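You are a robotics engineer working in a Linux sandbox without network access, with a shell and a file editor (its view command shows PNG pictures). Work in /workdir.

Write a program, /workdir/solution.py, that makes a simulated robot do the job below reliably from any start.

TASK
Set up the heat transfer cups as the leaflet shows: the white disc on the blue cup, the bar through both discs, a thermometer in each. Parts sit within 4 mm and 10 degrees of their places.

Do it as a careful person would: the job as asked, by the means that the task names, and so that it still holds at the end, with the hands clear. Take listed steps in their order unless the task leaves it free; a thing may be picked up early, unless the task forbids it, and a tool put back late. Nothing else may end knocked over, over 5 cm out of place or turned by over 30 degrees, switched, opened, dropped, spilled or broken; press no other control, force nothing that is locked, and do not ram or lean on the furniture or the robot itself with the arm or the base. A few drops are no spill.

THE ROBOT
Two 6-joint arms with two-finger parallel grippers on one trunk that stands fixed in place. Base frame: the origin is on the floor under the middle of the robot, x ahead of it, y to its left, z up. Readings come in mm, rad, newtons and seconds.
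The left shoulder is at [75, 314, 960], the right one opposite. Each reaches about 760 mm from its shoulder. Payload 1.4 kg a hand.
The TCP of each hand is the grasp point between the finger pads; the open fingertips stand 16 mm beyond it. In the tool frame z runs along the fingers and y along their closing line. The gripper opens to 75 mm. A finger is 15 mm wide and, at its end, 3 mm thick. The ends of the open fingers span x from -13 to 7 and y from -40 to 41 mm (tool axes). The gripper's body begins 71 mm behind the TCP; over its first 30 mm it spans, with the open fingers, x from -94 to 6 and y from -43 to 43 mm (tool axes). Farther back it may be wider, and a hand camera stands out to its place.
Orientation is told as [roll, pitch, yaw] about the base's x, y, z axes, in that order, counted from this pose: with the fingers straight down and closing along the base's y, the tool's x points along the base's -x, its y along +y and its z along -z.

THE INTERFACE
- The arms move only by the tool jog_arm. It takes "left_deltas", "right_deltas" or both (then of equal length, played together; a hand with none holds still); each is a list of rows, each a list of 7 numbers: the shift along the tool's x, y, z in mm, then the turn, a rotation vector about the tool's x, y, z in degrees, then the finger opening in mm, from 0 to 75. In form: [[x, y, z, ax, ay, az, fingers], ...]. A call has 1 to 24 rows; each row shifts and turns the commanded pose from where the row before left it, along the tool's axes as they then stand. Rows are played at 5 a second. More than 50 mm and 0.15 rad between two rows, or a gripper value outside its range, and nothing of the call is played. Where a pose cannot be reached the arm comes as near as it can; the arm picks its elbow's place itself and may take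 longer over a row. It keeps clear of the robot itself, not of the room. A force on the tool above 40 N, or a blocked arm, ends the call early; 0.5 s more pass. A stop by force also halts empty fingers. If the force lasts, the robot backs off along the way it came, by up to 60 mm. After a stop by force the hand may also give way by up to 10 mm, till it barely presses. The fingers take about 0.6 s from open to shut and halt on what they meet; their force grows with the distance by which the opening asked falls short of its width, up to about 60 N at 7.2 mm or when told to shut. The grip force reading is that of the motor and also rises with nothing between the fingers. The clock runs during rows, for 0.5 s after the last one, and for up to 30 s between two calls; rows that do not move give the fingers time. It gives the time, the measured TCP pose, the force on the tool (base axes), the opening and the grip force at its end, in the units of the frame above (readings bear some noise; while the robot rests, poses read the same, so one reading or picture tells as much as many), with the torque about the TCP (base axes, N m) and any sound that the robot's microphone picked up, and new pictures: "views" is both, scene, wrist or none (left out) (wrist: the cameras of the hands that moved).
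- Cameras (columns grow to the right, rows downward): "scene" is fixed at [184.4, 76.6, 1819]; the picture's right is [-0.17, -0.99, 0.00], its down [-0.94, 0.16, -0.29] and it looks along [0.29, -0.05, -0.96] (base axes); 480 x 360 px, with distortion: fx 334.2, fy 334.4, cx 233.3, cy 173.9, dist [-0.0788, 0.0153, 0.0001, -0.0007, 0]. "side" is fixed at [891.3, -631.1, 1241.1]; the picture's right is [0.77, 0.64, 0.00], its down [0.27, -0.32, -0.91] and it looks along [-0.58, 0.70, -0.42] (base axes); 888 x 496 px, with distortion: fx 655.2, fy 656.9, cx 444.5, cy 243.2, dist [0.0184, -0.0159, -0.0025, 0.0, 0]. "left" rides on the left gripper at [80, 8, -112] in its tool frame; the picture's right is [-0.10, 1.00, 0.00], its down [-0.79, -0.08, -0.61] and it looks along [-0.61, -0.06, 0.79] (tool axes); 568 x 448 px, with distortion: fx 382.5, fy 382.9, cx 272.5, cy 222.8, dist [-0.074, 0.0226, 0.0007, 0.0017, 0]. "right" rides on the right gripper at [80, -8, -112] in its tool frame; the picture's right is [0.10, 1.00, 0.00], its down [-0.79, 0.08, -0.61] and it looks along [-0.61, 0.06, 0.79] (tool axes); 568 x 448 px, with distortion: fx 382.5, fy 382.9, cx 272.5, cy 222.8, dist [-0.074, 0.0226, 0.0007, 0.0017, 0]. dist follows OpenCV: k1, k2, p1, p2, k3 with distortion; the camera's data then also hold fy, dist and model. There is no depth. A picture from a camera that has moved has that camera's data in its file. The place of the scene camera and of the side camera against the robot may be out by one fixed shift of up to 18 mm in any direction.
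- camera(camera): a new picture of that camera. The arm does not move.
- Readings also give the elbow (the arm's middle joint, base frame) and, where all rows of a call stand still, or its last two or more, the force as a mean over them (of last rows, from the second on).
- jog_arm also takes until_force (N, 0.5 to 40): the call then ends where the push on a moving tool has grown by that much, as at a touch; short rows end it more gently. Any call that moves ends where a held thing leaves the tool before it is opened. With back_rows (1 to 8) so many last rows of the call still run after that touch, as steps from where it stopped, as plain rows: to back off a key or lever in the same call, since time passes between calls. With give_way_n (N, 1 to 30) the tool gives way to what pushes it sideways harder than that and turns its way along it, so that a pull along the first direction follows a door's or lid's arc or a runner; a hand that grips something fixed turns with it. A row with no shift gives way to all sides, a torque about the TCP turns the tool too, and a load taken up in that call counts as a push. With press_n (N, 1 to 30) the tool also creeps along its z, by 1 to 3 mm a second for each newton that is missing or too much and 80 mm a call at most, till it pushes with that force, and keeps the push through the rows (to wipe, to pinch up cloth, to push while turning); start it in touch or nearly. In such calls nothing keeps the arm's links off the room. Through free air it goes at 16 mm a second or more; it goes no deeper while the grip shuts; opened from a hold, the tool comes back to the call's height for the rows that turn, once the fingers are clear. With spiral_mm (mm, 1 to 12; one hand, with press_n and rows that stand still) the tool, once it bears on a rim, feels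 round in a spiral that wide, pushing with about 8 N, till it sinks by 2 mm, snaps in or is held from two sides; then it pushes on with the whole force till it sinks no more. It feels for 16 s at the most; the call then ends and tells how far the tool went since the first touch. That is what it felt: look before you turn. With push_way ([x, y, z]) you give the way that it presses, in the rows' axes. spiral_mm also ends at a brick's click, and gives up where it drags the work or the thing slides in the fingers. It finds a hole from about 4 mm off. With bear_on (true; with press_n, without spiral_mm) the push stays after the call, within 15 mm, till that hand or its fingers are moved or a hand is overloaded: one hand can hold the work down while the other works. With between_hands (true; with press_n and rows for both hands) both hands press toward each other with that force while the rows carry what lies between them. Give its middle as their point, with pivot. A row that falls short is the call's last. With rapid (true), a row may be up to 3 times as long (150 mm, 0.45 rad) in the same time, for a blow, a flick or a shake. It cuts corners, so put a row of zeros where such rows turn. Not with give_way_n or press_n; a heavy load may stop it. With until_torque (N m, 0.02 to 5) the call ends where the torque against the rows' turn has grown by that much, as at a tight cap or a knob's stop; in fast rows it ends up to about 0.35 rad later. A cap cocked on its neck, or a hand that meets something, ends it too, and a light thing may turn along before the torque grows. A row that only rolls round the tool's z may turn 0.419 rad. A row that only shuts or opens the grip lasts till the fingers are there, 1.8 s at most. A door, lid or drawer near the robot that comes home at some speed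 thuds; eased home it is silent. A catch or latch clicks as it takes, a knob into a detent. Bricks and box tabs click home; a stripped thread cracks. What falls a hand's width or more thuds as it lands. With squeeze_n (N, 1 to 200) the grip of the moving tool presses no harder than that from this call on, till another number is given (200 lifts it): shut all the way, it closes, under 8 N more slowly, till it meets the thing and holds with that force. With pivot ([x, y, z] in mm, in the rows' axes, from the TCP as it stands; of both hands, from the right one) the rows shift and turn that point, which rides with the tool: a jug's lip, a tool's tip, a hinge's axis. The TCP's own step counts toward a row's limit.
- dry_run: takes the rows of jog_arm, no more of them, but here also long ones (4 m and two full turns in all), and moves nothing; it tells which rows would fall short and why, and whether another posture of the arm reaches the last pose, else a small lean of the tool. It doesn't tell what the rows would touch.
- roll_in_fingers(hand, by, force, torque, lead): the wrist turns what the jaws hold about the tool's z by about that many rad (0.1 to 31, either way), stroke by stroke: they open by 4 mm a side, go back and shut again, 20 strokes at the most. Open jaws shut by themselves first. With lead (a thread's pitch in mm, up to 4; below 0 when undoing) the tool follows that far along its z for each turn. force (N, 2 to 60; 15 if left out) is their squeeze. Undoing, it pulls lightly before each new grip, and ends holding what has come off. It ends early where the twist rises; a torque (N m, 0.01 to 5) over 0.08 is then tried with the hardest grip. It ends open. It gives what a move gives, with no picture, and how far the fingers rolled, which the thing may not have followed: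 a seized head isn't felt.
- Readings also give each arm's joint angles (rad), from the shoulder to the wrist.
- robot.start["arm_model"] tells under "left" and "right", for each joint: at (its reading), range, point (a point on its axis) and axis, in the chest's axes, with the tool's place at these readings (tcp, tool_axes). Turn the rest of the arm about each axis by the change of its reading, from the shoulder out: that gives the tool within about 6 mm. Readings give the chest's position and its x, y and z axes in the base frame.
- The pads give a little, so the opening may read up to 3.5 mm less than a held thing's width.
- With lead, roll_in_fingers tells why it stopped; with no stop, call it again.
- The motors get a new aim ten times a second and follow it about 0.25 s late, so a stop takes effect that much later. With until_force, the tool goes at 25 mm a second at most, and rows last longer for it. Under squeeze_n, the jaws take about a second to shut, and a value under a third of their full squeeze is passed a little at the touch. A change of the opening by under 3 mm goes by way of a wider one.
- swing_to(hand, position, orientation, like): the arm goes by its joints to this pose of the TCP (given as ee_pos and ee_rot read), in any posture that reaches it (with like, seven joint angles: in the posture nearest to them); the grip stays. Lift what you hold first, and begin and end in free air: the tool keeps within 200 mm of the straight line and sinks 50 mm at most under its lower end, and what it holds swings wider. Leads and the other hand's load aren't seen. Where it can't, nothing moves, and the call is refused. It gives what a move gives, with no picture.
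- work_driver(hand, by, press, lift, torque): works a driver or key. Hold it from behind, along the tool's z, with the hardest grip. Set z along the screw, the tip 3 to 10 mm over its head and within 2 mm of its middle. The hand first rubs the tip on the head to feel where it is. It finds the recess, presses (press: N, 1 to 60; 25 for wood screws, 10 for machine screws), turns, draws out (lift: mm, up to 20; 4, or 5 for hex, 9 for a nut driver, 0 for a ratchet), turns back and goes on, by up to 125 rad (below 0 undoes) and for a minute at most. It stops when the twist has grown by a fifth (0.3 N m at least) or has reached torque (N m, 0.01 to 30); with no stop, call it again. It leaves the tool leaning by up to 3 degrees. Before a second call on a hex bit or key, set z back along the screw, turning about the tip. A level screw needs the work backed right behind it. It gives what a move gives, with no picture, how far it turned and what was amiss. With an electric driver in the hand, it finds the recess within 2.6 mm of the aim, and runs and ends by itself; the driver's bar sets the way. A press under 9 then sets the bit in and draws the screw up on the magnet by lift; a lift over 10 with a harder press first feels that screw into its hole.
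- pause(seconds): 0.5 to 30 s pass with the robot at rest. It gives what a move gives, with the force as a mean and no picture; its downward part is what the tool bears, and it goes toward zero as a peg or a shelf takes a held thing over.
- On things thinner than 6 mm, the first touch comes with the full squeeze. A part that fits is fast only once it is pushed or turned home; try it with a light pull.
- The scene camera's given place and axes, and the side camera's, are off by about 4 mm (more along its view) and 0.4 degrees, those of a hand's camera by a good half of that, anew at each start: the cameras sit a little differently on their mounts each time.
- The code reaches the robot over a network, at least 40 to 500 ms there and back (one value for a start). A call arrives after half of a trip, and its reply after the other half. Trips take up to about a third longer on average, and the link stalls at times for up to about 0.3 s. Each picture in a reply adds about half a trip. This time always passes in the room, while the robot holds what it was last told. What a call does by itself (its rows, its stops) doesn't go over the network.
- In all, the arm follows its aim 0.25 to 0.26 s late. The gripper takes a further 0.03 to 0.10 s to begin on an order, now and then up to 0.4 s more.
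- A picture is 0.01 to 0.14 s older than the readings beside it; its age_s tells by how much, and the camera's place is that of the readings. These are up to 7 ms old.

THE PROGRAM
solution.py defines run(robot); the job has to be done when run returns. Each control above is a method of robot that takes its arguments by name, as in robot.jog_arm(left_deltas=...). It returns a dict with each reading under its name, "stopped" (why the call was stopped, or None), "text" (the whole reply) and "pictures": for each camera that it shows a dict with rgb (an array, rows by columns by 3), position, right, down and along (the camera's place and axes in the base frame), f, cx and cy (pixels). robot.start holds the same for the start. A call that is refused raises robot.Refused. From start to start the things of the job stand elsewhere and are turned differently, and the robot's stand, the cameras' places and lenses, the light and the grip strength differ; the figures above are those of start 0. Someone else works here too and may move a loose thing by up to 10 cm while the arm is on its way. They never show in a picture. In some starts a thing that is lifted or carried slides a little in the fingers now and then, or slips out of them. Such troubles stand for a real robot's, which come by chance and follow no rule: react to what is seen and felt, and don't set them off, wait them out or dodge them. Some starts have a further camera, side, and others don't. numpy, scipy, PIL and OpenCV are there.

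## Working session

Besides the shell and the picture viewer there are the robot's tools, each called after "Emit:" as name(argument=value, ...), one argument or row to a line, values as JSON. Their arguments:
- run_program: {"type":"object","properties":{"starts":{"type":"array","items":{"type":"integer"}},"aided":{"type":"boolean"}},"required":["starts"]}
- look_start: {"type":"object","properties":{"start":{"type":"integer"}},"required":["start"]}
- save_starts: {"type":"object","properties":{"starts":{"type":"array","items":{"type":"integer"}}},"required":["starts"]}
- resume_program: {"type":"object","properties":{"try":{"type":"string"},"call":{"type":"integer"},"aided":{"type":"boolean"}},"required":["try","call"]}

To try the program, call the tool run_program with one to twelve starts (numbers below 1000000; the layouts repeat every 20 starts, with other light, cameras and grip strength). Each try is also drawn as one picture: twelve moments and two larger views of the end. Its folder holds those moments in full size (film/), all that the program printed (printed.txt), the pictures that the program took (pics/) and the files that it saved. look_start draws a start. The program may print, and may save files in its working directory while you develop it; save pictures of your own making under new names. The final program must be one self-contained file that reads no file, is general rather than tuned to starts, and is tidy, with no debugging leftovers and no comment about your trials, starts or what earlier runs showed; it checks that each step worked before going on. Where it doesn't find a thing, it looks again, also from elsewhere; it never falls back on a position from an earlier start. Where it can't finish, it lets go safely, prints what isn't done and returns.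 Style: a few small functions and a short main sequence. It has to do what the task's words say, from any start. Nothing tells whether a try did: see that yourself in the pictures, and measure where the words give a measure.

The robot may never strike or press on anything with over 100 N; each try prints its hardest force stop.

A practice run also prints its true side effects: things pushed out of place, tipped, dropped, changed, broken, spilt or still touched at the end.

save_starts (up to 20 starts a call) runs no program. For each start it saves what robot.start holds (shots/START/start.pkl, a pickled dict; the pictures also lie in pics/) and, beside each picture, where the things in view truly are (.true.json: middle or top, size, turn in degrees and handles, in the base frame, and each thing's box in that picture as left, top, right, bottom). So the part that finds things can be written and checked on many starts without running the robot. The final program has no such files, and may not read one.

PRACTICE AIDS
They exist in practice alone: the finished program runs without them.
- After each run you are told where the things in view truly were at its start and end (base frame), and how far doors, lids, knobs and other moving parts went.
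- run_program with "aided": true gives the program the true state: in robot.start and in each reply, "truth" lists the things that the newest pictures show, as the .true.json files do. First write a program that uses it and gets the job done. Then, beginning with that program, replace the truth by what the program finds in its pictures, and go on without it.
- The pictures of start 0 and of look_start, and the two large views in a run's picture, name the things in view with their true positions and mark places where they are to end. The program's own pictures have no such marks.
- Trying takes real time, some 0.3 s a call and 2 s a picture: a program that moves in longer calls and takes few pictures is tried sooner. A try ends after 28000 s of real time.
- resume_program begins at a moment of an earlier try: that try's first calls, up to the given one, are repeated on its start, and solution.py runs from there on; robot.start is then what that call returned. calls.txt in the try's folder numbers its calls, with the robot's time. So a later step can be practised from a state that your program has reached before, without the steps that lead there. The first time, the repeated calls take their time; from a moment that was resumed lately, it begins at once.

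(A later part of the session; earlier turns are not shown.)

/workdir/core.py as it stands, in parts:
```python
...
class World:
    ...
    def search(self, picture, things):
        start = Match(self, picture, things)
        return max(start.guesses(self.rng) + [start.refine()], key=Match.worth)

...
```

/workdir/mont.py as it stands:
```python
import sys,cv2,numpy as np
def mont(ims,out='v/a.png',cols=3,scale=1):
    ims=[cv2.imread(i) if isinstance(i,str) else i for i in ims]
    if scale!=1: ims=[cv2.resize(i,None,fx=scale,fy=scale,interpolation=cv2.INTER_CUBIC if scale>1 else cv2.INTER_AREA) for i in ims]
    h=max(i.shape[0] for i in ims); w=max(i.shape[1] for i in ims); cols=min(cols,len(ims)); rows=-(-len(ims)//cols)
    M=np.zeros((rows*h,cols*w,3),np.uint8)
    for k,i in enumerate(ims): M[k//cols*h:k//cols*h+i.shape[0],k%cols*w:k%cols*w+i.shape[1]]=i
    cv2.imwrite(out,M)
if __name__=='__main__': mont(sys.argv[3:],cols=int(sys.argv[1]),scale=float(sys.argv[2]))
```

```bash
cd /workdir && grep -n -B1 -A90 'STEP 0' runs/015_start44/log.txt | cut -c1-200
```

```text
8-FOUND lea [736.7  17.7] -92; hol [370.4  51.4] -147; sta [ 558.9 -216.1] -73; blo [ 563.8 -336.5] 99; blc [ 419.3 -139.8] -0; whi [ 316.  -220.4] 0; bli [476.  235.1] -0; sle [484.7 347.7] -0; sle [
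9:=== STEP 0 after call 16 t 64 real 38
10-pic  slot black disc 0 0.99/0.64
11-pic 5 c22 t86 left [0.61 s38] bli 0.88/93 | [0.76 s1] bli 0.89/92 | [0.70 s3] sle 0.77/208
12-PLAN sleeve [503.6 342.9 739.9] yaw 0 left pitch 16 cost 0.0 direct
13-pic 6 c25 t94 left [0.66 s10] sle 0.74/270
14-  grip c29 opening 59.1 force 30.6 point [-2.7  0.1  2.4]
15-pic  slot black disc 0 1.00/0.65
16-pic 7 c31 t106 left [0.77 s1] bli 0.88/119 | [0.78 s0] bli 0.87/119 | [0.65 s2] sle 0.69/310
17-  missing holder
18-pic 8 c33 t113 left NO[0.08 s6] hol 0.11/237 | [0.59 s10] sle 0.66/314
19-  missing holder
20-pic 9 c37 t119 left NO[0.09 s6] hol 0.12/227 | [0.61 s1] sle 0.65/320
21-pic 10 c41 t133 right [0.62 s21] hol 0.74/289 | NO[0.13 s20] sle 0.25/84
22-pic 11 c44 t141 right [0.68 s11] hol 0.76/298 | NO[0.13 s6] sle 0.19/77
23-pic 12 c47 t152 right [0.69 s4] hol 0.74/296 | NO[0.14 s2] sle 0.17/103
24-pic 13 c49 t159 right [0.69 s3] hol 0.74/308 | NO[0.13 s23] sle 0.26/84
25-TROUBLE c49 the sleeve and its place cannot be seen well @ ['deliver:1545', 'put_in:1505', 'line_up:1474']
26-  missing holder
27-pic 14 c55 t175 left NO[0.04 s15] hol 0.11/231 | [0.64 s0] sle 0.67/305
28-  missing holder
29-pic 15 c59 t181 left NO[0.07 s14] hol 0.14/234 | [0.62 s1] sle 0.65/304
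30-pic 16 c63 t194 right [0.67 s1] hol 0.70/300 | NO[0.14 s12] sle 0.22/83
31-pic 17 c66 t203 right [0.72 s4] hol 0.78/297 | NO[0.13 s5] sle 0.18/76
32-pic 18 c69 t213 right [0.70 s1] hol 0.74/291 | NO[0.24 s15] sle 0.33/108
33-pic 19 c71 t219 right [0.68 s2] hol 0.72/313 | NO[0.15 s13] sle 0.24/85
34-TROUBLE c71 the sleeve and its place cannot be seen well @ ['deliver:1545', 'put_in:1505', 'line_up:1474']
35-pic  slot black disc 0 0.73/0.59
36-pic 20 c77 t239 left [0.67 s1] bli 0.82/67 | [0.67 s0] bli 0.83/67 | [0.61 s3] sle 0.65/306
37-pic  slot black disc 228 0.14/0.07
38-pic 21 c81 t245 left [0.49 s3] bli 0.67/47 | [0.64 s0] bli 0.93/33 | [0.63 s0] sle 0.66/304
39-   trim [3.2]
40-  hover c81 xyz [ 9.   1.4 11.5] rot [ 0.3 -2.   0. ] sd 3.56 point [-0.5 -0.2  1.8]
41-pic  slot black disc 354 0.17/0.16
42-pic 22 c86 t252 left [0.58 s0] bli 0.89/29 | [0.64 s0] sle 0.67/304
43-  missing black disc
44-  missing white cup
45-pic 23 c90 t266 right NO[0.11 s21] bli 0.23/93 | [0.52 s32] sle 0.76/91 | NO[0.29 s35] whc 0.47/170
46-TROUBLE c90 the sleeve and its place cannot be seen well @ ['set_aside:1559', 'deliver:1545', 'put_in:1505', 'line_up:1474']
47-pic 24 c97 t289 scene [0.41 s0] bli 0.57/39 | [0.57 s0] whc 0.78/42
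48-pic 25 c101 t304 left [0.64 s0] sle 0.68/304
49-pic 26 c105 t310 left [0.66 s0] sle 0.69/304
50-   trim [3.1]
51-  hover c105 xyz [ 1.9 -7.  13.7] rot [-0.4 -1.7 -0.3] sd 8.30 point [-0.4 -0.3  1.9]
52-pic 27 c110 t316 left [0.65 s0] sle 0.68/304
53-pic  slot white disc 252 0.98/0.62
54-pic 28 c113 t328 right [0.44 s40] whi 0.65/147 | [0.85 s1] whi 0.95/147 | [0.54 s18] sle 0.71/92
55-   trim [30.5  4.1]
56-pic  slot white disc 0 0.78/0.48
57-pic 29 c115 t331 left [0.56 s19] whi 0.76/74 | [0.63 s0] whi 0.76/74 | [0.66 s1] sle 0.69/304
58-pic  slot white disc 0 0.98/0.60
59-pic 30 c116 t332 right [0.85 s2] whi 0.94/147 | [0.85 s1] whi 0.94/147 | [0.51 s9] sle 0.65/81
60-   trim [4.1]
61-  hover c116 xyz [ 6.  -4.5  7.5] rot [-0.2 -1.1  2.1] sd 2.76 point [-0.3 -0.4  2.2]
62-pic 31 c125 t358 right [0.65 s3] blc 0.92/38 | [0.69 s7] sle 0.76/222
63-PLAN sleeve [ 298.2 -128.   740. ] yaw -58 right pitch 20 cost 0.0 direct
64-pic 32 c128 t366 right [0.67 s4] sle 0.72/276
65-  grip c133 opening 59.1 force 30.8 point [-2.5  0.2  2.3]
66-pic 33 c135 t379 right [0.66 s9] sle 0.73/300
67-  missing holder
68-pic 34 c138 t389 right NO[0.05 s1] hol 0.06/151 | [0.63 s0] sle 0.67/310
69-  missing holder
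70-pic 35 c142 t395 right NO[0.05 s2] hol 0.06/166 | [0.62 s0] sle 0.65/310
71-pic 36 c145 t406 left [0.34 s38] hol 0.52/295 | NO[0.29 s15] sle 0.42/71
72-pic 37 c148 t414 left [0.58 s78] hol 0.94/280 | [0.34 s46] sle 0.64/64
73-pic 38 c151 t426 left [0.70 s31] hol 0.86/414 | NO[0.21 s30] sle 0.44/47
74-pic 39 c154 t434 left [0.78 s12] hol 0.87/316 | [0.35 s53] sle 0.73/52
75-   trim [64.7  2.5  2.1  1.7  1.2]
76-pic 40 c159 t442 left [0.80 s2] hol 0.85/276 | [0.62 s5] sle 0.79/65
77-pic 41 c160 t444 right [0.73 s9] hol 0.83/177 | [0.65 s1] sle 0.69/301
78-   trim [2.9 3.  1.7 1.6 0.7]
79-pic 42 c165 t452 left [0.80 s2] hol 0.85/276 | [0.63 s1] sle 0.78/63
80-pic 43 c166 t453 right [0.75 s5] hol 0.83/183 | [0.66 s3] sle 0.71/310
81-   trim [1.]
82-  hover c166 xyz [ 1.4  0.6 17.6] rot [ 0.5  0.7 -0.2] sd 0.26 point [-4.7 -0.9  2. ]
83-    lower 14.1 xyz [ 1.4  0.5 17.5] rot [ 0.5  0.7 -0.2] F [0.9 1.1 0.5]
84-    lower 10.6 xyz [ 1.   0.7 17.3] rot [ 0.6  0.7 -0.2] F [0.2 0.3 0.8]
85-pic 44 c173 t462 right [0.77 s4] hol 0.85/178 | [0.67 s1] sle 0.70/310
86-pic 45 c175 t467 left [0.78 s3] hol 0.83/289 | [0.56 s7] sle 0.71/74
87-   trim [1.9 3.3 1.6 2.8 1.5 1.3]
88-pic 46 c182 t478 left [0.80 s2] hol 0.85/286 | [0.62 s2] sle 0.77/65
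89-pic 47 c183 t479 right [0.59 s25] hol 0.75/175 | [0.66 s3] sle 0.71/307
90-   trim [3.1 1.6 1.6 1.5]
91-pic 48 c187 t485 left [0.78 s1] hol 0.83/289 | [0.56 s10] sle 0.74/64
92-pic 49 c188 t486 right [0.70 s3] hol 0.78/177 | [0.64 s7] sle 0.71/285
93-   trim [2.1 2.5 1.5]
94-pic 50 c191 t491 left [0.79 s2] hol 0.84/289 | [0.57 s6] sle 0.72/74
95-pic 51 c192 t492 right [0.76 s3] hol 0.84/183 | [0.65 s5] sle 0.70/307
96-   trim [1.3]
97-  hover c192 xyz [ 2.2  2.  17.6] rot [ 0.1  0.5 -0.6] sd 0.24 point [-4.6 -0.8  1.9]
98-    lower 14.1 xyz [ 2.2  1.3 17.4] rot [ 0.3  0.3 -0.1] F [-1.8 -1.7 -0.2]
99-    lower 10.6 xyz [ 2.4  1.3 17. ] rot [ 0.3  0.3 -0.2] F [-0.7 -0.8  0.3]
```

```bash
cd /workdir && head -9 runs/015_start44/log.txt | cut -c1-400; grep -n -E 'STEP|TROUBLE' runs/015_start44/log.txt | cut -c1-150; python mont.py 3 0.5 runs/015_start44/o00[1-6].jpg
```

```text
pic 1 c5 t20 scene [0.48 s4] lea 0.56/124 | [0.78 s4] hol 0.91/106 | [0.59 s1] sta 0.78/41,bar 0.62/51 | [0.57 s4] blo 0.77/30,the 0.61/43,the 0.62/43 | [0.33 s0] blc 0.47/34 | [0.45 s0] whi 0.60/44 | [0.43 s0] bli 0.59/39 | [0.67 s0] sle 0.90/44 | [0.57 s0] sle 0.77/43 | [0.57 s0] whc 0.77/42
pic 2 c8 t34 left [0.38 s15] hol 0.47/247
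pic  label [-44.4  89.3 202.5] 0 
  missing holder
pic 3 c14 t60 right NO[0.25 s39] hol 0.42/358
pic 4 c16 t64 right [0.80 s24] hol 0.93/346
pic  label [ -74.7 -171.1  186.9] 33 [97. 68. 42.]
FOUND lea [736.7  17.7] -92; hol [370.4  51.4] -147; sta [ 558.9 -216.1] -73; blo [ 563.8 -336.5] 99; blc [ 419.3 -139.8] -0; whi [ 316.  -220.4] 0; bli [476.  235.1] -0; sle [484.7 347.7] -0; sle [567.7  70. ] -0; whc [239.9 236.6] -0; bar [ 558.9 -216.1] -73; the [ 532.2 -341.6] -0; the [ 595.3 -331.3] -0;
=== STEP 0 after call 16 t 64 real 38
9:=== STEP 0 after call 16 t 64 real 38
25:TROUBLE c49 the sleeve and its place cannot be seen well @ ['deliver:1545', 'put_in:1505', 'line_up:1474']
34:TROUBLE c71 the sleeve and its place cannot be seen well @ ['deliver:1545', 'put_in:1505', 'line_up:1474']
46:TROUBLE c90 the sleeve and its place cannot be seen well @ ['set_aside:1559', 'deliver:1545', 'put_in:1505', 'line_up:1474']
133:TROUBLE c246 the sleeve does not go in @ ['deliver:1545', 'put_in:1519']
149:=== STEP 1 after call 269 t 614 real 505
235:TROUBLE c456 the sleeve does not go in @ ['deliver:1545', 'put_in:1519']
244:TROUBLE c479 the left arm stopped: out of reach @ ['deliver:1545', 'put_in:1505', 'line_up:1475', 'trim:1008', 'follow:974', 'play:964']
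247:TROUBLE c486 the left arm stopped: stopped in row 1 (left hand): the arm was blocked; the commanded pose is now the measured one @ ['set_aside:155
278:TROUBLE c511 the sleeve or a neighbour is not where it was @ ['pick_up:1390']
344:=== STEP 2 after call 564 t 1287 real 1193
404:=== STEP 3 after call 607 t 1380 real 1255
463:=== STEP 4 after call 647 t 1472 real 1322
534:=== STEP 5 after call 702 t 1605 real 1412
558:TROUBLE c720 the right arm stopped: stopped in row 13 (right hand): the held thing left the tool; the commanded pose is now the measured one @ ['d
623:=== STEP 6 after call 769 t 1779 real 1527
819:TROUBLE c925 the bar does not go in @ ['deliver:1545', 'put_in:1519']
873:=== STEP 7 after call 961 t 2169 real 1881
1003:=== STEP 8 after call 1064 t 2418 real 2091
```

View /workdir/v/a.png

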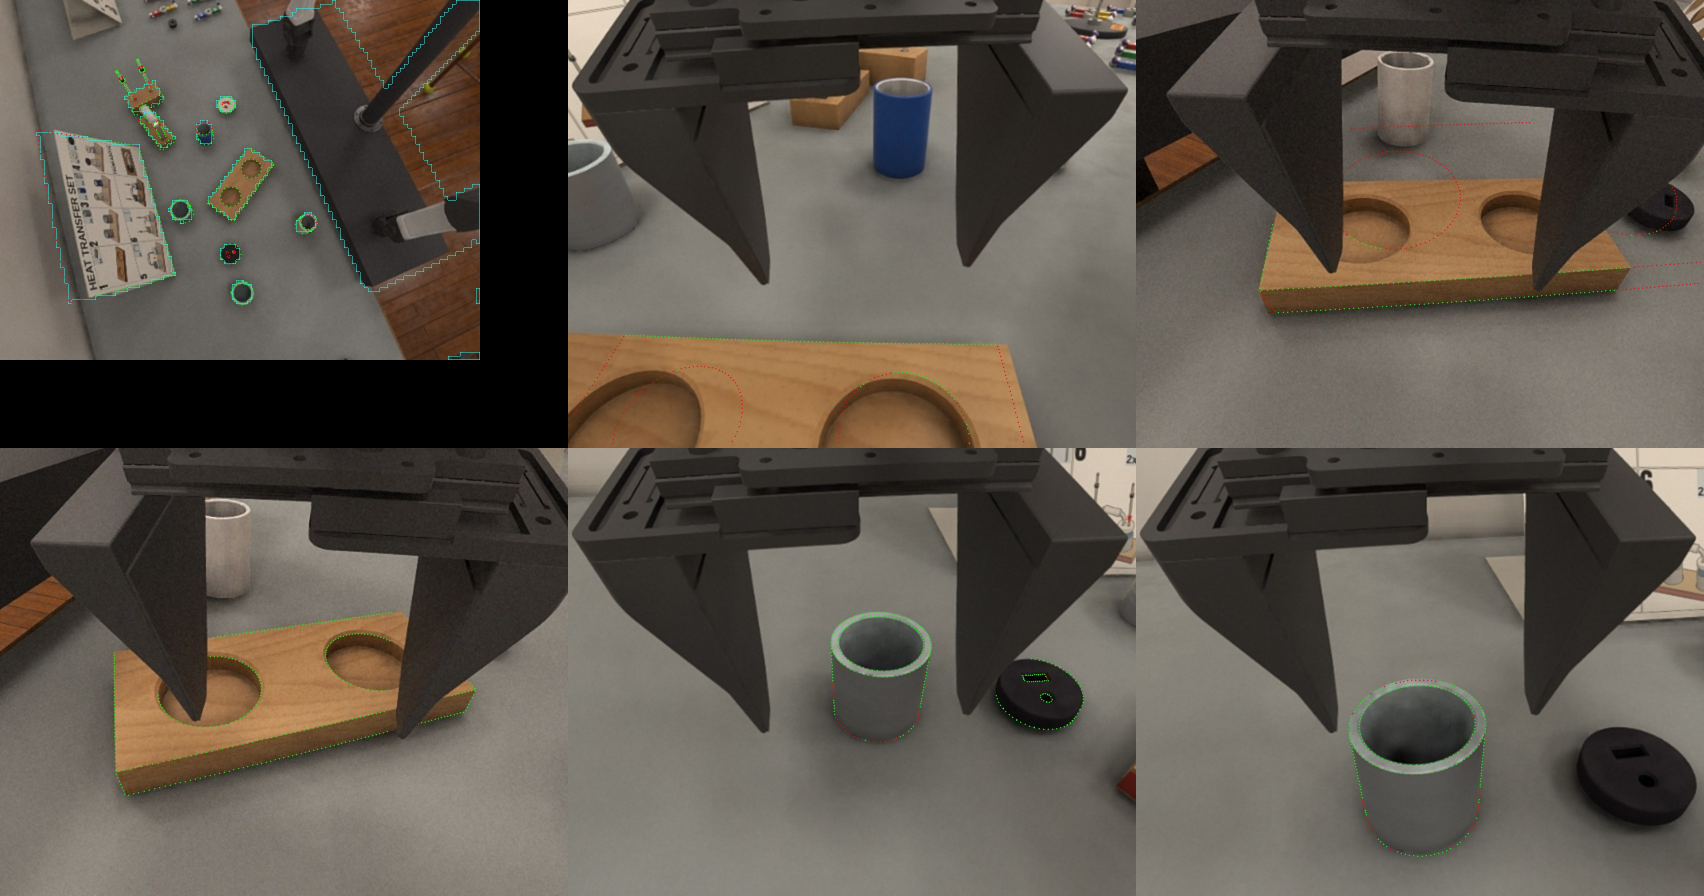

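```bash
cd /workdir && sed -n 534,575p runs/015_start44/log.txt | cut -c1-200; echo; grep -n -B42 -A6 'does not go in' runs/015_start40/log.txt | cut -c1-170
```

```text
=== STEP 5 after call 702 t 1605 real 1412
  TEXT 703 None ['stops so far: 1']
  TEXT 704 None ['stops so far: 1']
  TEXT 705 None ['stops so far: 1']
  TEXT 706 None ['stops so far: 1']
pic  slot white disc 0 1.00/0.60
pic 177 c707 t1624 right [0.77 s30] whi 0.96/186 | [0.89 s1] whi 0.96/186
PLAN white disc [ 331.9 -242.9  739.9] yaw -111 right pitch 16 cost 0.0 direct
  TEXT 708 None ['stops so far: 1']
  TEXT 709 None ['stops so far: 1']
  TEXT 710 None ['stops so far: 1']
pic  slot white disc 0 0.99/0.59
pic 178 c711 t1636 right [0.86 s4] whi 0.94/218 | [0.87 s1] whi 0.94/218
  TEXT 712 None ['stops so far: 1']
pic  slot white disc 0 0.99/0.57
pic 179 c713 t1639 right [0.87 s1] whi 0.94/211 | [0.87 s0] whi 0.94/211
  TEXT 714 None ['stops so far: 1']
  TEXT 715 None ['stops so far: 1']
  TEXT 716 None ['stops so far: 1']
  TEXT 717 None ['stops so far: 1']
  grip c717 opening 56.3 force 30.7 point [-4.2  0.1  9.8]
  TEXT 718 None ['stops so far: 1']
pic 180 c719 t1651 right [0.68 s1] whi 0.73/241
  TEXT 720 stopped in row 13 (right hand): the held thing left the tool; the commanded pose is now the measured one ['stops so far: 1', 'stopped in row 13 (right hand): the held thing left the tool; t
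TROUBLE c720 the right arm stopped: stopped in row 13 (right hand): the held thing left the tool; the commanded pose is now the measured one @ ['deliver:1545', 'put_in:1501', 'travel:1022', 'follow:97
  TEXT 721 None ['stops so far: 1']
  TEXT 722 None ['stops so far: 1']
  TEXT 723 None ['stops so far: 1']
pic 181 c724 t1666 scene [0.40 s0] whi 0.54/44
  TEXT 725 None ['stops so far: 1']
  TEXT 726 None ['stops so far: 1']
pic  slot white disc 276 0.84/0.46
pic 182 c727 t1676 right [0.58 s4] whi 0.66/145 | [0.85 s0] whi 0.94/140
PLAN white disc [ 351.7 -214.7  740. ] yaw -84 left pitch 32 cost 0.4 direct
  TEXT 728 None ['stops so far: 1']
  TEXT 729 None ['stops so far: 1']
  TEXT 730 None ['stops so far: 1']
  TEXT 731 None ['stops so far: 1']
  TEXT 732 None ['stops so far: 1']
  TEXT 733 None ['stops so far: 1']
pic  slot white disc 0 0.99/0.66
pic 183 c734 t1702 left [0.74 s5] whi 0.82/212 | [0.76 s0] whi 0.82/212

38-  hover c60 xyz [ 1.8 -1.  19.8] rot [ 0.1 -0.7 -0.9] sd 0.23 point [-3.7  0.1  2.1]
39-    lower 16.3 xyz [ 1.4 -0.9 19. ] rot [ 0.1 -0.6 -0.9] F [ 0.4 -0.1  1.1]
40-    lower 12.8 xyz [ 1.  -0.7 17.9] rot [ 0.1 -0.5 -0.9] F [-1.4  0.9  0.5]
41-    lower 9.3 xyz [-0.6 -0.2 14.4] rot [ 0.2 -0.1 -0.9] F [-0.5  0.3 -0.2]
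42-    lower 5.8 xyz [-0.9  0.  12.4] rot [ 0.2  0.1 -0.7] F [-1.4 -0.4  1.6]
43-pic  slot white disc 72 0.19/0.17
44-pic 14 c69 t183 left [0.73 s2] hol 0.80/187 | [0.71 s2] whi 0.89/63 | [0.64 s4] sle 0.70/300
45-   trim [2.1 1.9 1. ]
46-pic  slot white disc 72 0.19/0.17
47-pic 15 c72 t189 left [0.71 s2] hol 0.77/187 | [0.71 s1] whi 0.89/62 | [0.66 s2] sle 0.70/300
48-pic  slot white disc 0 0.96/0.57
49-pic 16 c73 t191 right [0.83 s2] hol 0.87/353 | [0.87 s0] whi 0.94/191 | [0.87 s0] whi 0.94/191 | [0.51 s21] sle 0.71/82
50-   trim [1.3]
51-  hover c73 xyz [ 4.3 -1.  23.2] rot [ 0.3 -1.1 -1.5] sd 0.26 point [-3.7  0.1  2.5]
52-    lower 19.7 xyz [ 3.6 -0.8 22.2] rot [ 0.3 -1.  -1.5] F [-0.4  0.   0.5]
53-    lower 16.2 xyz [ 1.6  0.3 18.8] rot [ 0.3 -0.3 -1.4] F [-1.8  1.   0.4]
54-    lower 12.7 xyz [-0.3  1.4 16.4] rot [ 0.4  0.1 -1.4] F [0.1 0.  0.4]
55-    lower 9.2 xyz [-0.5  1.6 15.2] rot [ 0.4  0.2 -1.4] F [-0.2 -0.2  0.6]
56-pic  slot white disc 6 0.23/0.20
57-pic 17 c82 t204 left [0.72 s2] hol 0.78/187 | [0.72 s2] whi 0.90/67 | [0.64 s3] sle 0.68/300
58-   trim [0.5]
59-  hover c82 xyz [ 1.4 -0.3 20.4] rot [-0.1 -1.1 -0.3] sd 0.52 point [-4.1  0.   3.3]
60-    lower 16.9 xyz [ 1.2  0.2 19.5] rot [-0.1 -1.  -0.3] F [-1.3  0.5  0.1]
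61-    lower 13.4 xyz [ 0.8  0.3 19. ] rot [-0.  -0.9 -0.3] F [ 0.8 -0.7  0.8]
62-pic  slot white disc 6 0.24/0.20
63-pic 18 c89 t214 left [0.72 s3] hol 0.79/179 | [0.73 s1] whi 0.90/67 | [0.65 s0] sle 0.69/300
64-   trim [2.5 1. ]
65-pic  slot white disc 6 0.22/0.19
66-pic 19 c91 t219 left [0.73 s1] hol 0.80/184 | [0.72 s1] whi 0.89/67 | [0.65 s0] sle 0.68/299
67-pic  slot white disc 0 0.95/0.54
68-pic 20 c92 t221 right [0.84 s3] hol 0.89/296 | [0.86 s0] whi 0.92/201 | [0.86 s0] whi 0.92/201 | [0.47 s30] sle 0.69/88
69-   trim [2.5 0.9]
70-pic  slot white disc 222 0.15/0.15
71-pic 21 c94 t224 left [0.71 s2] hol 0.78/189 | [0.71 s2] whi 0.89/64 | [0.61 s6] sle 0.66/300
72-pic  slot white disc 0 0.95/0.56
73-pic 22 c95 t226 right [0.84 s1] hol 0.89/294 | [0.85 s0] whi 0.92/202 | [0.85 s0] whi 0.92/202 | [0.52 s10] sle 0.66/87
74-   trim [0.7]
75-  hover c95 xyz [ 2.2 -2.7 21.5] rot [-0.7 -0.9  1.4] sd 0.23 point [-3.6  0.1  2.5]
76-    lower 18.0 xyz [ 1.2 -2.3 20.3] rot [-0.7 -0.8  1.4] F [0.5 0.  0.8]
77-    lower 14.5 xyz [-2.4 -0.6 13.8] rot [-0.7  0.3  1.3] F [-1.5  1.1  1. ]
78-    lower 10.3 xyz [-2.6 -0.4 13.3] rot [-0.7  0.3  1.3] F [ 0.4 -0.5  1.3]
79-    lower 6.8 xyz [-2.9 -0.  12.6] rot [-0.7  0.4  1.4] F [-1.2  0.6  1.6]
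80:TROUBLE c101 the sleeve does not go in @ ['deliver:1545', 'put_in:1519']
81-pic  slot white disc 12 0.38/0.27
82-pic 23 c106 t249 left [0.69 s4] hol 0.77/166 | [0.74 s0] whi 0.89/76 | [0.71 s5] whi 0.87/77 | [0.63 s2] sle 0.67/301
83-pic  slot white disc 72 0.18/0.17
84-pic 24 c110 t256 left [0.73 s1] hol 0.79/183 | [0.67 s1] whi 0.84/61 | [0.65 s1] sle 0.69/300
85-   trim [3.  1.1]
86-pic  slot white disc 0 0.22/0.19
```

```bash
cd /workdir && grep -n -E 'STEP|TROUBLE|PLAN|PLACED|truth' runs/015_start55/log.txt | cut -c1-170; grep -n -B22 -A4 'cannot be brought' runs/015_start45/log.txt | cut -c1-170 | head -50;  grep -n -B12 -A4 'cannot be brought' runs/015_start47/log.txt | cut -c1-170 | head -40
```

```text
7:=== STEP 0 after call 14 t 57 real 34
9:PLAN sleeve [282.  437.5 740. ] yaw 0 left pitch 16 cost 0.1 direct
26:PLACED sleeve xyz [ 0.1 -0.9 -1.5] rot [-0.2  0.3  0.2] at [482.3 195.5 748.5]
27:   truth [([271.0, 221.0, 770.0], [740.0, 800.0], 28.0, 0), ([483.0, 199.0, 780.0], [750.0, 810.0], -85.0, 0)]
28:=== STEP 1 after call 49 t 139 real 89
30:PLAN sleeve [270.9 218.9 740. ] yaw -0 right pitch 44 cost 1.0 direct
72:PLACED sleeve xyz [ 1.2  0.1 -0.4] rot [-0.4  0.1  0. ] at [545.2 102.6 749.2]
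73:   truth [([547.0, 109.0, 780.0], [750.0, 810.0], -11.0, 0), ([483.0, 199.0, 780.0], [750.0, 810.0], -85.0, 0)]
74:=== STEP 2 after call 126 t 306 real 229
77:PLAN blue cup [ 350.5 -348.4  740. ] yaw 0 right pitch 48 cost 1.5 direct
118:PLACED blue cup xyz [0.8 2.3 0.7] rot [-0.7 -1.3  0.1] at [485.5 198.1 756.3]
119:   truth [([485.0, 201.0, 793.0], [756.0, 831.0], -37.0, 0)]
120:=== STEP 3 after call 204 t 482 real 370
122:PLAN white cup [464.5 406.8 740. ] yaw -0 left pitch 24 cost 0.1 direct
143:PLACED white cup xyz [ 1.7 -1.1 -0.4] rot [ 0.1 -0.3  0. ] at [546.1 101.9 755.2]
144:   truth [([546.0, 108.0, 793.0], [756.0, 831.0], -102.0, 0)]
145:=== STEP 4 after call 244 t 576 real 438
148:PLAN white disc [ 320.4 -249.6  740. ] yaw 113 left pitch 48 cost 4.8 direct
223:TROUBLE c380 the white disc does not go in @ ['deliver:1545', 'put_in:1519']
296:TROUBLE c504 the white disc does not go in @ ['deliver:1545', 'put_in:1519']
310:PLAN white disc [ 329.7 -230.2  740. ] yaw 172 left pitch 32 cost 0.3 direct
313:TROUBLE c540 the white disc or a neighbour is not where it was @ ['pick_up:1390']
317:PLAN white disc [ 377.7 -266.9  740.1] yaw 171 right pitch 48 cost 1.9 direct
358:PLACED white disc xyz [1.7 2.4 0.6] rot [0.2 0.1 0.6] at [484.6 195.5 823.4]
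359:   truth [([485.0, 202.0, 833.0], [824.0, 843.0], -56.0, 0)]
360:=== STEP 5 after call 620 t 1463 real 1211
363:PLAN black disc [609.2 449.2 740. ] yaw -168 left pitch 28 cost 0.2 direct
384:PLACED black disc xyz [-2.8  1.3  0.9] rot [ 0.3  0.3 -0.1] at [541.5 102.  823.2]
385:   truth [([543.0, 109.0, 833.0], [824.0, 843.0], 124.0, 0)]
386:=== STEP 6 after call 665 t 1571 real 1286
388:PLAN bar [ 481.  -112.8  748.1] yaw -95 left pitch 33 cost 1.2 direct
423:PLACED bar xyz [-0.3 -0.1 -0.2] rot [-0.6 -0.3  0.1] at [511.6 148.6 758.8]
424:   truth [([513.0, 155.0, 824.0], [760.0, 889.0], -56.0, 0)]
425:=== STEP 7 after call 729 t 1737 real 1416
427:PLAN thermometer [ 540.4 -233.1  747.9] yaw -0 right pitch 64 cost 3.0 direct
488:PLACED thermometer xyz [ 0.6  1.  -0.3] rot [-0.1  0.2 -1.3] at [477.2 202.5 757.8]
489:   truth [([477.0, 208.0, 860.0], [760.0, 960.0], -98.0, 0), ([600.0, -264.0, 848.0], [748.0, 948.0], -124.0, 2)]
490:=== STEP 8 after call 860 t 2070 real 1710
492:PLAN thermometer [ 592.5 -269.4  747.9] yaw 0 right pitch 60 cost 2.4 direct
533:PLACED thermometer xyz [ 1.2 -0.3  0.8] rot [-0.9 -0.6 -0. ] at [549.1  91.  756.2]
534:   truth [([478.0, 208.0, 860.0], [760.0, 960.0], -98.0, 0), ([551.0, 101.0, 860.0], [760.0, 960.0], -89.0, 1)]
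257-    lower 77.3 xyz [-0.1 -1.3 80.6] rot [ 0.2 -0.6 -0.1] F [-0.4 -1.  -0.5]
258-    lower 73.8 xyz [-0.3 -2.  77.8] rot [ 0.1 -0.8 -0.1] F [-1.1 -0.1  0.2]
259-    lower 61.8 xyz [ 1.   0.9 62.5] rot [0.  0.5 0.1] F [2.4 2.2 0.2]
260-    lower 49.8 xyz [ 0.6  2.9 55.8] rot [0.3 0.6 0.3] F [ 0.3 -0.2 -0.5]
261-  hover c418 xyz [ 1.4  3.2 56.8] rot [0.2 0.7 0.7] sd 2.22 point [-6.4 -0.1  4.6]
262-    lower 44.8 xyz [ 2.1  0.1 47.1] rot [ 0.2  0.3 -0. ] F [0.  0.5 0.7]
263-    lower 32.8 xyz [ 0.3 -0.1 33. ] rot [ 0.1 -0.  -0.2] F [ 1.7 -0.2  0.4]
264-    lower 20.8 xyz [-0.4 -0.2 21.9] rot [-0.   0.1 -0. ] F [-0.7  0.   1.1]
265-pic 101 c422 t927 right [0.77 s10] hol 0.80/90,whi 0.89/72,bli 0.77/89,sle 0.87/70 | [0.59 s3] bar 0.68/106
266-  hover c422 xyz [ 0.8 -1.3 21.6] rot [ 0.  -0.1 -0.6] sd 1.34 point [-6.3 -0.1  4.7]
267-    lower 9.6 xyz [ 0.  -0.5  9. ] rot [-0.1 -0.1 -0.2] F [-0.3  0.5  0.3]
268-    lower 2.4 xyz [ 0.6 -0.2  2.9] rot [-0.1 -0.1 -0.2] F [-0.5  0.3  1.2]
269-    lower -1.1 xyz [1.8 1.  0. ] rot [0.4 0.3 0.1] F [-0.3  0.5  1.6]
270-pic 102 c429 t940 right [0.74 s10] hol 0.84/148,whi 0.79/50,bli 0.75/79,sle 0.76/26,sle 0.88/72,bar 0.65/115
271-PLACED bar xyz [1.5 1.  0.1] rot [ 0.2  0.4 -0.4] at [461.2  72.4 759.8]
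272-   truth [([458.0, 63.0, 824.0], [760.0, 889.0], -100.0, 0)]
273-=== STEP 7 after call 429 t 940 real 811
274-pic 103 c435 t965 right [0.82 s9] blo 0.95/125,the 0.84/77,the 0.83/106
275-PLAN thermometer [ 437.1 -268.9  748.2] yaw 0 right pitch 52 cost 1.8 direct
276-pic 104 c438 t973 right [0.70 s5] the 0.78/87,the 0.77/99
277-  grip c442 opening 5.9 force 30.9 point [-4.4  1.4  2.6]
278-pic 105 c444 t987 right [0.61 s1] the 0.74/72 | [0.63 s9] the 0.76/102
279:TROUBLE c444 the thermometer cannot be brought to its place @ ['deliver:1545', 'put_in:1499']
280:TROUBLE c445 the thermometer cannot be brought to its place @ ['deliver:1545', 'put_in:1499']
281-pic 106 c449 t998 right [0.76 s1] the 0.87/102
282-pic 107 c453 t1004 right [0.75 s0] the 0.86/102
283-pic 108 c456 t1016 left [0.72 s9] hol 0.86/131,whi 0.79/109,bli 0.76/72,sle 0.68/75,sle 0.76/79,bar 0.61/82 | [0.47 s29] the 0.67/109
284-pic 109 c458 t1024 left [0.75 s7] hol 0.84/103,whi 0.91/121,bli 0.66/58,sle 0.72/76,sle 0.79/48,bar 0.71/85 | [0.56 s5] the 0.66/108
130-   truth [([406.0, -12.0, 793.0], [756.0, 831.0], -158.0, 0)]
131-=== STEP 4 after call 204 t 508 real 357
132-  missing black disc
133-pic 45 c209 t532 left [0.82 s3] hol 0.90/151,sle 0.88/29 | NO[0.03 s0] bli 0.03/146
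134-pic 46 c212 t544 scene [0.59 s0] bli 0.83/38
135-pic  slot black disc 354 1.00/0.63
136-pic 47 c215 t556 left [0.83 s9] hol 0.94/142 | [0.78 s7] bli 0.89/149 | [0.80 s4] bli 0.90/149
137-PLAN black disc [458.5 115.7 740. ] yaw -0 left pitch 24 cost 5.4 direct
138-pic  slot black disc 0 0.83/0.66
139-pic 48 c218 t565 left [0.69 s13] bli 0.80/172 | [0.73 s3] bli 0.81/172
140-  grip c222 opening 56.6 force 27.3 point [-1.9 -1.   9.9]
141-pic 49 c224 t578 left [0.67 s6] bli 0.74/202
142:TROUBLE c224 the black disc cannot be brought to its place @ ['deliver:1545', 'put_in:1499']
143:TROUBLE c225 the black disc cannot be brought to its place @ ['deliver:1545', 'put_in:1499']
144-pic 50 c228 t586 left [0.71 s0] bli 0.76/202
145-pic 51 c232 t592 left [0.74 s0] bli 0.80/202
146-   trim [2.8]
147-  hover c232 xyz [ 5.8 -0.7 11.7] rot [ 0.6 -1.6 -0.2] sd 4.22 point [-0.7 -0.   9.7]
```

```bash
cd /workdir && cat > st1.py <<'E'
import re,glob,sys
for f in sorted(glob.glob(f'runs/{sys.argv[1]}*/log.txt')):
    out=[];cur=None
    for l in open(f):
        if l.startswith('PLAN'): w=l.split(); kind=l[5:l.index('[')].strip(); side=re.search('(left|right) pitch (\d+)',l); out.append(f'\n {kind[:9]:9s} {side[1][0]}{side[2]:>2s}')
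        m=re.match(r'\s+(hover c\d+|lower \S+) xyz \[(.*?)\]',l)
        if m:
            x,y,z=map(float,m[2].split())
            if m[1][0]=='h': out.append(f' |{z:.0f}')
            else: out.append(f' {z-float(m[1].split()[1]):.0f}' if not (out[-1].strip().lstrip('-').isdigit() and False) else '')
        if l.startswith('TROUBLE'): out.append(' T')
    print(f[5:16],''.join(out))
E
python st1.py 015 | cut -c1-190
```

```text
015_start40 
 sleeve    l24 |19 3 5 3 6 |20 3 5 5 7 |23 2 3 4 6 |20 3 6 |22 2 -1 3 6 T |19 -2 2 5 8 |21 0 0 1 4 2 1 5 7
 sleeve    l16 |20 0 -1 3 4 0 1
 blue cup  r40 |62 3 5 2 5 5 5 3 |24 0 1 2 5 8
 white cup l20 |59 -1 0 3 -1 1 |30 -0 -2 -0
 white dis r16 |12 0 1 1 2
 white dis l24 |14 -2 -1 1 2
 black dis l16 |12 -2 -1 1
 bar       r52 |87 1 2 -1 1 -1 -2 1 |26 1 -0 2 6
 thermomet r68 |88 -1 -2 0 -0 -1 0 |28 0 1 0
 thermomet r88 T |88 1 -1 -0 -0 0 -0 1 |25 1 0 3 5
015_start41 
 sleeve    l20 |20 -1 3 4 6 |21 3 -0 2 5 7 |19 -0 -0 1 -0 0
 sleeve    l16 |20 1 1 2 4 0 1
 blue cup  l24 |62 -1 3 4 -1 2 0 |22 2 1 0
 white cup l16 |59 0 1 2 -0 -0 |24 1 1 0
 white dis r48 |13 2 1 2 1
 black dis l16 |12 1 2 3 3
 bar       l55 |88 -1 -1 0 0 -1 -1 |28 1 0 0
 thermomet r56 |91 0 3 2 3 6 |87 2 5 5 9 T |85 -2 2 4 2 3 -1 |27 -2 1 3
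 thermomet r68 |89 -6 3 1 -2 0 -1 0 |23 0 0 1
015_start44 
 sleeve    l16 T T |12 T |14 |8
 sleeve    r20 |18 3 7 |18 3 6 |20 1 4 7 |22 2 5 1 4 7 |20 3 4 5 9 T |21 -0 -2 3 5 -1 2
 sleeve    l28 |24 |23 |20 |22 3 6 |19 3 6 T T T |-3
 sleeve    r16 T
 sleeve    l20 |22 -1 -1 1 -0 0
 white cup r28 |60 1 4 -2 2 0 |24 -0 1 0
 blue cup  r16 |61 3 1 2 2 0 1 |23 0 -0 1
 black dis l 8 |12 -1 -0 -0
 white dis r16 T
 white dis l32 |14 0 1 -1 2 4
 bar       r27 |82 3 6 |87 2 4 6 |88 0 4 5 8 |88 0 3 7 |87 3 5 5 9 T |90 3 3 1 -0 -2 -0 2 1 |26 2 1 0
 thermomet r44 |87 0 3 3 6 |88 -3 -2 -2 -1 0 -1 |23 -0 1 1
 thermomet r40 |86 2 1 -0 2 0 -2 2 |27 1 0 1
015_start45 
 sleeve    l16 |21 -0 1 1 3 6 |20 2 1 2 5 8 |22 1 -1 1 4 3 1
 sleeve    l20 |19 -1 2 3 6 |21 0 0 3 4 6 |20 0 0 2 3 -2
 blue cup  l28 |59 2 1 3 -0 -2 |32 2 0 1 1
 white cup l16 |60 -1 3 4 7 |60 2 -0 -0 -1 0 |24 -1 2 3 6
 white dis r12 |12 -0 -0 0
 white dis l28 |13 -2 -2 2
 black dis l16 |13 -2 -2 2
 bar       r38 |88 3 2 3 4 1 6 |57 2 0 1 |22 -1 0 1
 thermomet r52 T T |88 1 3 1 -2 0 4 1 |29 1 0 0 3
 thermomet l32 |89 -1 1 4 -1 -1 0 -2 1 |26 -1 -1 3
 thermomet r36 |87 2 -1 3 1 -2 1 2 0 |23 2 -0 2 6
015_start46 
 sleeve    l24 |22 -0 1 2 3 5 0
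 sleeve    l16 |21 -1 -1 2 -0 1
 blue cup  r20 |61 -1 0 1 -0 -1 |32 -1 0 -0 0
 white cup l16 |61 -1 -1 -1 -0 -1 |22 -0 -0 1
 white dis l24 |13 2 2 0 2 4
 black dis l16 |11 -1 -1 2 4
 bar       l36 |88 -2 1 -2 1 -0 1 0 |26 -1 -0 2
 thermomet r32 |86 -2 -2 -1 -1 -2 -1 |24 1 0 0
 thermomet r28 |87 1 -1 -1 -0 1 -0 -2 |24 1 2 1
015_start47 
 sleeve    l28 |20 2 -2 3 6 |23 3 0 4 2 5 8 |22 0 3 4 4 4 -1
 sleeve    l16 |23 0 1 3 1 0 0
 white cup l32 |60 1 4 0 -0 1 |28 3 -0 1 3
 blue cup  r16 |62 3 1 4 2 1 1 |26 1 -1 2
 black dis l24 T T |12 1 1 2 3
 black dis l16 |11 |8 0 2 1
 black dis r20 |13 -0 3 1 1
 white dis r44 |13 2 -2 1 3
 bar       r20 |90 0 -0 -2 1 0 -0 2 |28 0 0 0 2
 thermomet r36 |88 2 -1 0 -0 1 1 0 |28 -0 0 -0
 thermomet r32 |89 -1 1 1 0 0 -2 1 |28 -1 0 1
015_start48 
 sleeve    l16 |18 -0 -1 3 1 1
 sleeve    l 8 |19 2 1 -0 4 7 |22 -2 -2 3 6 |21 2 1 3 5 2 3 4
 white cup l16 |58 -0 -2 0 -0 |25 0 -0 1
 blue cup  r20 |10 -4 -0
 blue cup  l16 |62 1 2 0 2 0 0 |24 1 -2 1
 black dis l16 |12 -2 -2 3 5
 white dis r20 |11 1 -2 3 6
 white dis l16 |12 -1 0 -0
 bar       l29 |87 3 1 0 4 -0 -2 0 |27 -1 0 1
 thermomet r80 |87 3 6 |86 3 5 3 7 |89 3 0 2 -0 0 2 4 3 |30 -2 2 -0 4 6
 thermomet l28 T T T T T T T T T T T
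015_start49 
 sleeve    l32 |21 -1 -2 3 6 |21 0 -1 2 5 8 |20 -1 -1 3 2 0 4
 sleeve    l16 |20 -1 -0 2 4 0 2
 white cup l20 |60 -2 1 2 -3 |33 3 -1 0 1
 blue cup  l44 |59 -0 0 1 1 0 |24 -1 1 3 6
 black dis l24 |14 0 3 -2 2
 white dis r24 |12 -1 3 6 |14 2 -1 3 2
 bar       r36 |86 -1 2 -0 2 -2 -1 0 |23 0 -1 2
 thermomet r44 |89 -4 -0 3 2 1 0 |30 -1 -0 -0 2
 thermomet r44 |87 1 2 3 -2 1 0 -1 1 |24 3 2 2 4
015_start50 
 sleeve    r24 T T T T T T T T T T T T
015_start51 
 sleeve    l16 |22 0 1 -0 2 -0 0
 sleeve    l16 |20 3 2 2 4 6 |21 0 3 2 5 7 |23 1 -4 3 5 7 |20 1 1 2 3 -1 0
 blue cup  l16 |59 2 -1 2 -0 2 |25 -0 0 0
 white cup l20 |58 1 -2 -0 2 |26 0 1 0
 white dis r28 |13 3 3 3 3 5
 black dis l16 |13 -0 -1 1 3
 bar       r29 |88 -0 -0 -2 -1 -0 2 1 |28 -1 0 0
 thermomet r48 |88 2 5 4 0 -0 2 0 1 |26 0 1 3 4
 thermomet r32 |87 -0 3 1 1 -1 -0 1 |27 1 1 1
015_start52 
 sleeve    l24 |21 -0 -0 1 3 0 0
 sleeve    l16 |21 2 1 1 3 -0 -0
 blue cup  r24 |59 3 2 1 2 2 |26 1 1 0
 white cup l16 |60 -1 -1 -2 -2 |31 0 0 -1 1
 white dis l20 |12 -0 -2 4 3
 black dis l16 |14 -1 2 2 2 5 7
 bar       r25 |87 1 0 -1 2 0 -1 1 |28 1 -1 -0
 thermomet r40 |88 1 -2 3 2 1 2 0 |27 -1 1 3 4
 thermomet r28 |88 -0 0 -1 3 1 -1 -1 |25 -1 0 1
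015_start55 
 sleeve    l16 |20 3 1 1 4 0 1
 sleeve    r44 |16 3 2 5 8 |17 3 1 4 8 |16 2 2 4 1 3
 blue cup  r48 |58 -1 3 6 |57 0 4 3 5 9 |31 3 2 4 2 5
 white cup l24 |59 2 3 1 -2 0 |24 -0 1 1
 white dis l48 |15 1 1 4 7 |13 2 3 6 |12 3 3 7 |11 1 4 7 |11 2 4 7 T |12 -0 3 6 |12 3 3 6 |13 2 2 6 |15 1 1 4 7 |13 -1 3 6 T |10 2 5 9 |0
 white dis l32 T
 white dis r48 |12 2 2 6 |10 1 4 7 |10 -0 2 2 6
 black dis l28 |11 1 1 -0
 bar       l33 |91 0 3 1 1 1 1 -0 2 |31 -2 0 -1
 thermomet r64 |86 3 6 |88 1 5 5 5 3 2 1 6 |33 4 -0 -0 1
 thermomet r60 |86 1 4 3 3 1 1 2 |29 -0 1 0 2/workdir/st1.py:5: SyntaxWarning: invalid escape sequence '\d'
  if l.startswith('PLAN'): w=l.split(); kind=l[5:l.index('[')].strip(); side=re.search('(left|right) pitch (\d+)',l); out.append(f'\n {kind[:9]:9s} {side[1][0]}{side[2]:>2s}')
```

```bash
cd /workdir && sed -n 322,375p runs/015_start48/log.txt | cut -c1-230
```

```text
    lower 1.3 xyz [-1.1  0.3  1.2] rot [ 0.1 -0.   0.1] F [-0.3 -0.6  0.8]
    lower -2.3 xyz [1.8 2.3 1.4] rot [ 0.3 -0.6 -0.1] F [-1.9 -4.9  0.6]
    lower -5.8 xyz [1.2 3.5 0.6] rot [ 0.5 -0.7  0.1] F [-0.7 -1.   2. ]
pic 138 c566 t1403 right [0.60 s9] bar 0.68/51,the 0.67/121
PLACED thermometer xyz [-0.7 -3.6  0.3] rot [-1.7  2.9 -0.1] at [473.8 280.1 759.4]
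   truth [([486.0, 278.0, 860.0], [759.0, 960.0], -56.0, 2), ([615.0, -276.0, 848.0], [748.0, 948.0], -73.0, 2)]
pic 139 c571 t1425 left [0.71 s13] hol 0.85/182,whi 0.76/100,bli 0.76/70,sle 0.68/70,sle 0.78/80,bar 0.66/81,the 0.61/83
PLAN thermometer [476.1 285.5 759.6] yaw 21 left pitch 28 cost 0.2 direct
pic 140 c574 t1436 left [0.60 s8] whi 0.74/38,bar 0.62/43,the 0.66/113
  grip c578 opening 5.8 force 32.0 point [-3.7 -1.3  3.9]
pic 141 c581 t1454 left [0.65 s15] the 0.79/142
pic 142 c583 t1461 left NO[0.44 s1]  | [0.75 s0] the 0.83/144
pic 143 c587 t1468 left [0.58 s2] bli 0.78/12,bar 0.81/29 | [0.70 s1] the 0.77/146
pic 144 c591 t1485 right [0.69 s31] hol 0.81/127,whi 0.81/123,bli 0.71/67,sle 0.70/77,sle 0.84/93,bar 0.64/84 | NO[0.11 s2] the 0.14/92
pic 145 c593 t1491 right [0.75 s6] hol 0.87/162,whi 0.80/96,bli 0.70/62,sle 0.67/65,sle 0.78/77,bar 0.71/73 | NO[0.26 s1] whc 0.51/16 | NO[0.13 s29] the 0.29/94
pic 146 c595 t1499 right [0.71 s6] hol 0.76/113,whi 0.79/106,bli 0.62/34,sle 0.66/28,sle 0.83/84,bar 0.65/71 | NO[0.13 s22] the 0.26/77
pic 147 c597 t1506 right [0.75 s9] hol 0.85/110,whi 0.83/125,bli 0.72/68,sle 0.76/80,sle 0.85/87,whc 0.58/19,bar 0.65/84 | NO[0.11 s1] the 0.13/94
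TROUBLE c597 the thermometer and its place cannot be seen well @ ['deliver:1545', 'put_in:1505', 'line_up:1474']
TROUBLE c598 the thermometer cannot be brought to its place @ ['deliver:1545', 'put_in:1499']
pic 148 c604 t1529 left NO[0.50 s2] whi 0.90/12,bar 0.71/13 | NO[0.40 s1] whi 0.90/12 | NO[0.32 s1] bar 0.70/13 | [0.72 s0] the 0.80/146
pic 149 c608 t1538 left [0.58 s1] whi 0.84/14,bar 0.80/24 | [0.71 s0] the 0.78/146
pic 150 c612 t1554 right [0.76 s6] hol 0.86/137,whi 0.82/116,bli 0.64/33,sle 0.73/24,sle 0.87/92,bar 0.57/60 | NO[0.24 s1] whc 0.49/14 | NO[0.12 s1] the 0.14/104
pic 151 c614 t1562 right [0.78 s3] hol 0.90/221,whi 0.88/92,bli 0.98/32,sle 0.68/65,sle 0.74/78,whc 0.60/19,bar 0.48/51 | NO[0.09 s1] the 0.11/105
pic 152 c616 t1569 right [0.76 s3] hol 0.88/195,whi 0.87/89,sle 0.49/53,sle 0.85/75,bar 0.62/71 | NO[0.28 s0] bli 0.41/32 | NO[0.09 s6] the 0.13/114
pic 153 c618 t1577 right [0.77 s2] hol 0.83/167,whi 0.82/95,bli 0.85/26,sle 0.75/14,sle 0.81/77,bar 0.69/59 | NO[0.12 s19] the 0.22/107
TROUBLE c618 the thermometer and its place cannot be seen well @ ['set_aside:1559', 'deliver:1545', 'put_in:1505', 'line_up:1474']
pic 154 c624 t1599 left [0.70 s0] the 0.78/146
pic 155 c628 t1606 left [0.58 s1] whi 0.90/13,bar 0.79/22 | [0.70 s0] the 0.77/146
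pic 156 c632 t1621 right [0.76 s5] hol 0.87/150,whi 0.82/117,bli 0.66/32,sle 0.64/23,sle 0.86/92,bar 0.58/56 | NO[0.26 s1] whc 0.52/15 | NO[0.15 s8] the 0.20/102
pic 157 c634 t1630 right [0.78 s3] hol 0.90/221,whi 0.89/93,bli 0.97/34,sle 0.71/66,sle 0.71/78,whc 0.59/19,bar 0.53/48 | NO[0.08 s3] the 0.11/105
pic 158 c636 t1637 right [0.77 s2] hol 0.89/193,whi 0.86/89,sle 0.54/55,sle 0.82/75,whc 0.66/13,bar 0.63/71 | NO[0.31 s0] bli 0.45/35 | NO[0.07 s7] the 0.11/116
pic 159 c638 t1645 right [0.78 s2] hol 0.83/167,whi 0.83/95,bli 0.88/25,sle 0.76/14,sle 0.80/77,bar 0.69/59 | NO[0.14 s17] the 0.24/107
TROUBLE c638 the thermometer and its place cannot be seen well @ ['set_aside:1559', 'deliver:1545', 'put_in:1505', 'line_up:1474']
pic 160 c644 t1666 left [0.59 s2] whi 0.88/14,bar 0.81/24 | [0.69 s0] the 0.76/147
pic 161 c648 t1673 left [0.56 s1] whi 0.90/12,bar 0.82/18 | [0.67 s0] the 0.74/146
pic 162 c652 t1688 right [0.77 s3] hol 0.83/124,whi 0.85/116,bli 0.76/30,sle 0.69/22,sle 0.86/92,bar 0.62/52 | NO[0.25 s0] whc 0.55/13 | NO[0.13 s3] the 0.17/105
pic 163 c654 t1697 right [0.78 s2] hol 0.90/221,whi 0.87/93,bli 0.97/30,sle 0.66/65,sle 0.75/78,whc 0.62/20,bar 0.47/48 | NO[0.04 s1] the 0.05/103
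pic 164 c656 t1704 right [0.78 s2] hol 0.89/193,whi 0.90/90,sle 0.56/53,sle 0.85/75,bar 0.61/71 | NO[0.29 s0] bli 0.43/32 | NO[0.07 s2] the 0.09/111
pic 165 c658 t1712 right [0.78 s2] hol 0.82/165,whi 0.83/94,bli 0.88/27,sle 0.72/14,sle 0.80/77,bar 0.72/60 | NO[0.11 s23] the 0.23/107
TROUBLE c658 the thermometer and its place cannot be seen well @ ['set_aside:1559', 'deliver:1545', 'put_in:1505', 'line_up:1474']
pic 166 c665 t1737 left [0.55 s1] bar 0.82/15 | [0.69 s0] the 0.77/145
pic 167 c669 t1744 left [0.57 s1] whi 0.84/14,bar 0.76/25 | [0.70 s0] the 0.77/147
pic 168 c673 t1760 right [0.79 s4] hol 0.88/152,whi 0.84/117,bli 0.87/31,sle 0.78/23,sle 0.85/91,bar 0.61/62 | NO[0.28 s0] whc 0.55/16 | NO[0.12 s10] the 0.18/98
pic 169 c675 t1768 right [0.78 s3] hol 0.89/222,whi 0.88/94,bli 0.98/32,sle 0.69/65,sle 0.76/78,whc 0.63/20,bar 0.46/48 | NO[0.04 s3] the 0.06/98
pic 170 c677 t1775 right [0.78 s2] hol 0.89/194,whi 0.91/92,sle 0.57/53,sle 0.85/75,bar 0.57/68 | NO[0.33 s0] bli 0.48/33 | NO[0.26 s0] whc 0.59/12 | NO[0.09 s0] the 0.10/113
pic 171 c679 t1783 right [0.79 s1] hol 0.83/167,whi 0.84/94,bli 0.86/26,sle 0.80/15,sle 0.82/76,bar 0.73/59 | NO[0.09 s5] the 0.13/109
TROUBLE c679 the thermometer and its place cannot be seen well @ ['set_aside:1559', 'deliver:1545', 'put_in:1505', 'line_up:1474']
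pic 172 c685 t1805 left NO[0.52 s1] whi 0.87/12,bar 0.80/13 | NO[0.38 s1] whi 0.88/12 | NO[0.39 s2] bar 0.86/13 | [0.70 s0] the 0.77/145
pic 173 c689 t1813 left [0.55 s0] bar 0.81/18 | [0.69 s0] the 0.77/147
pic 174 c693 t1830 right [0.78 s3] hol 0.83/134,whi 0.86/116,bli 0.91/30,sle 0.61/21,sle 0.86/92,bar 0.59/52 | NO[0.24 s0] whc 0.49/14 | NO[0.13 s3] the 0.16/102
pic 175 c695 t1838 right [0.76 s2] hol 0.89/221,whi 0.82/95,bli 0.97/34,sle 0.65/65,sle 0.72/78,whc 0.61/20,bar 0.45/48 | NO[0.03 s2] the 0.05/98
pic 176 c697 t1845 right [0.78 s2] hol 0.89/192,whi 0.91/90,sle 0.58/54,sle 0.86/75,bar 0.58/71 | NO[0.27 s0] bli 0.40/33 | NO[0.27 s1] whc 0.60/12 | NO[0.06 s2] the 0.08/111
pic 177 c699 t1854 right [0.78 s1] hol 0.83/167,whi 0.83/94,bli 0.84/26,sle 0.79/77,bar 0.72/59 | NO[0.18 s0] whc 0.42/12 | NO[0.09 s0] the 0.10/109
TROUBLE c699 the thermometer and its place cannot be seen well @ ['set_aside:1559', 'deliver:1545', 'put_in:1505', 'line_up:1474']
```

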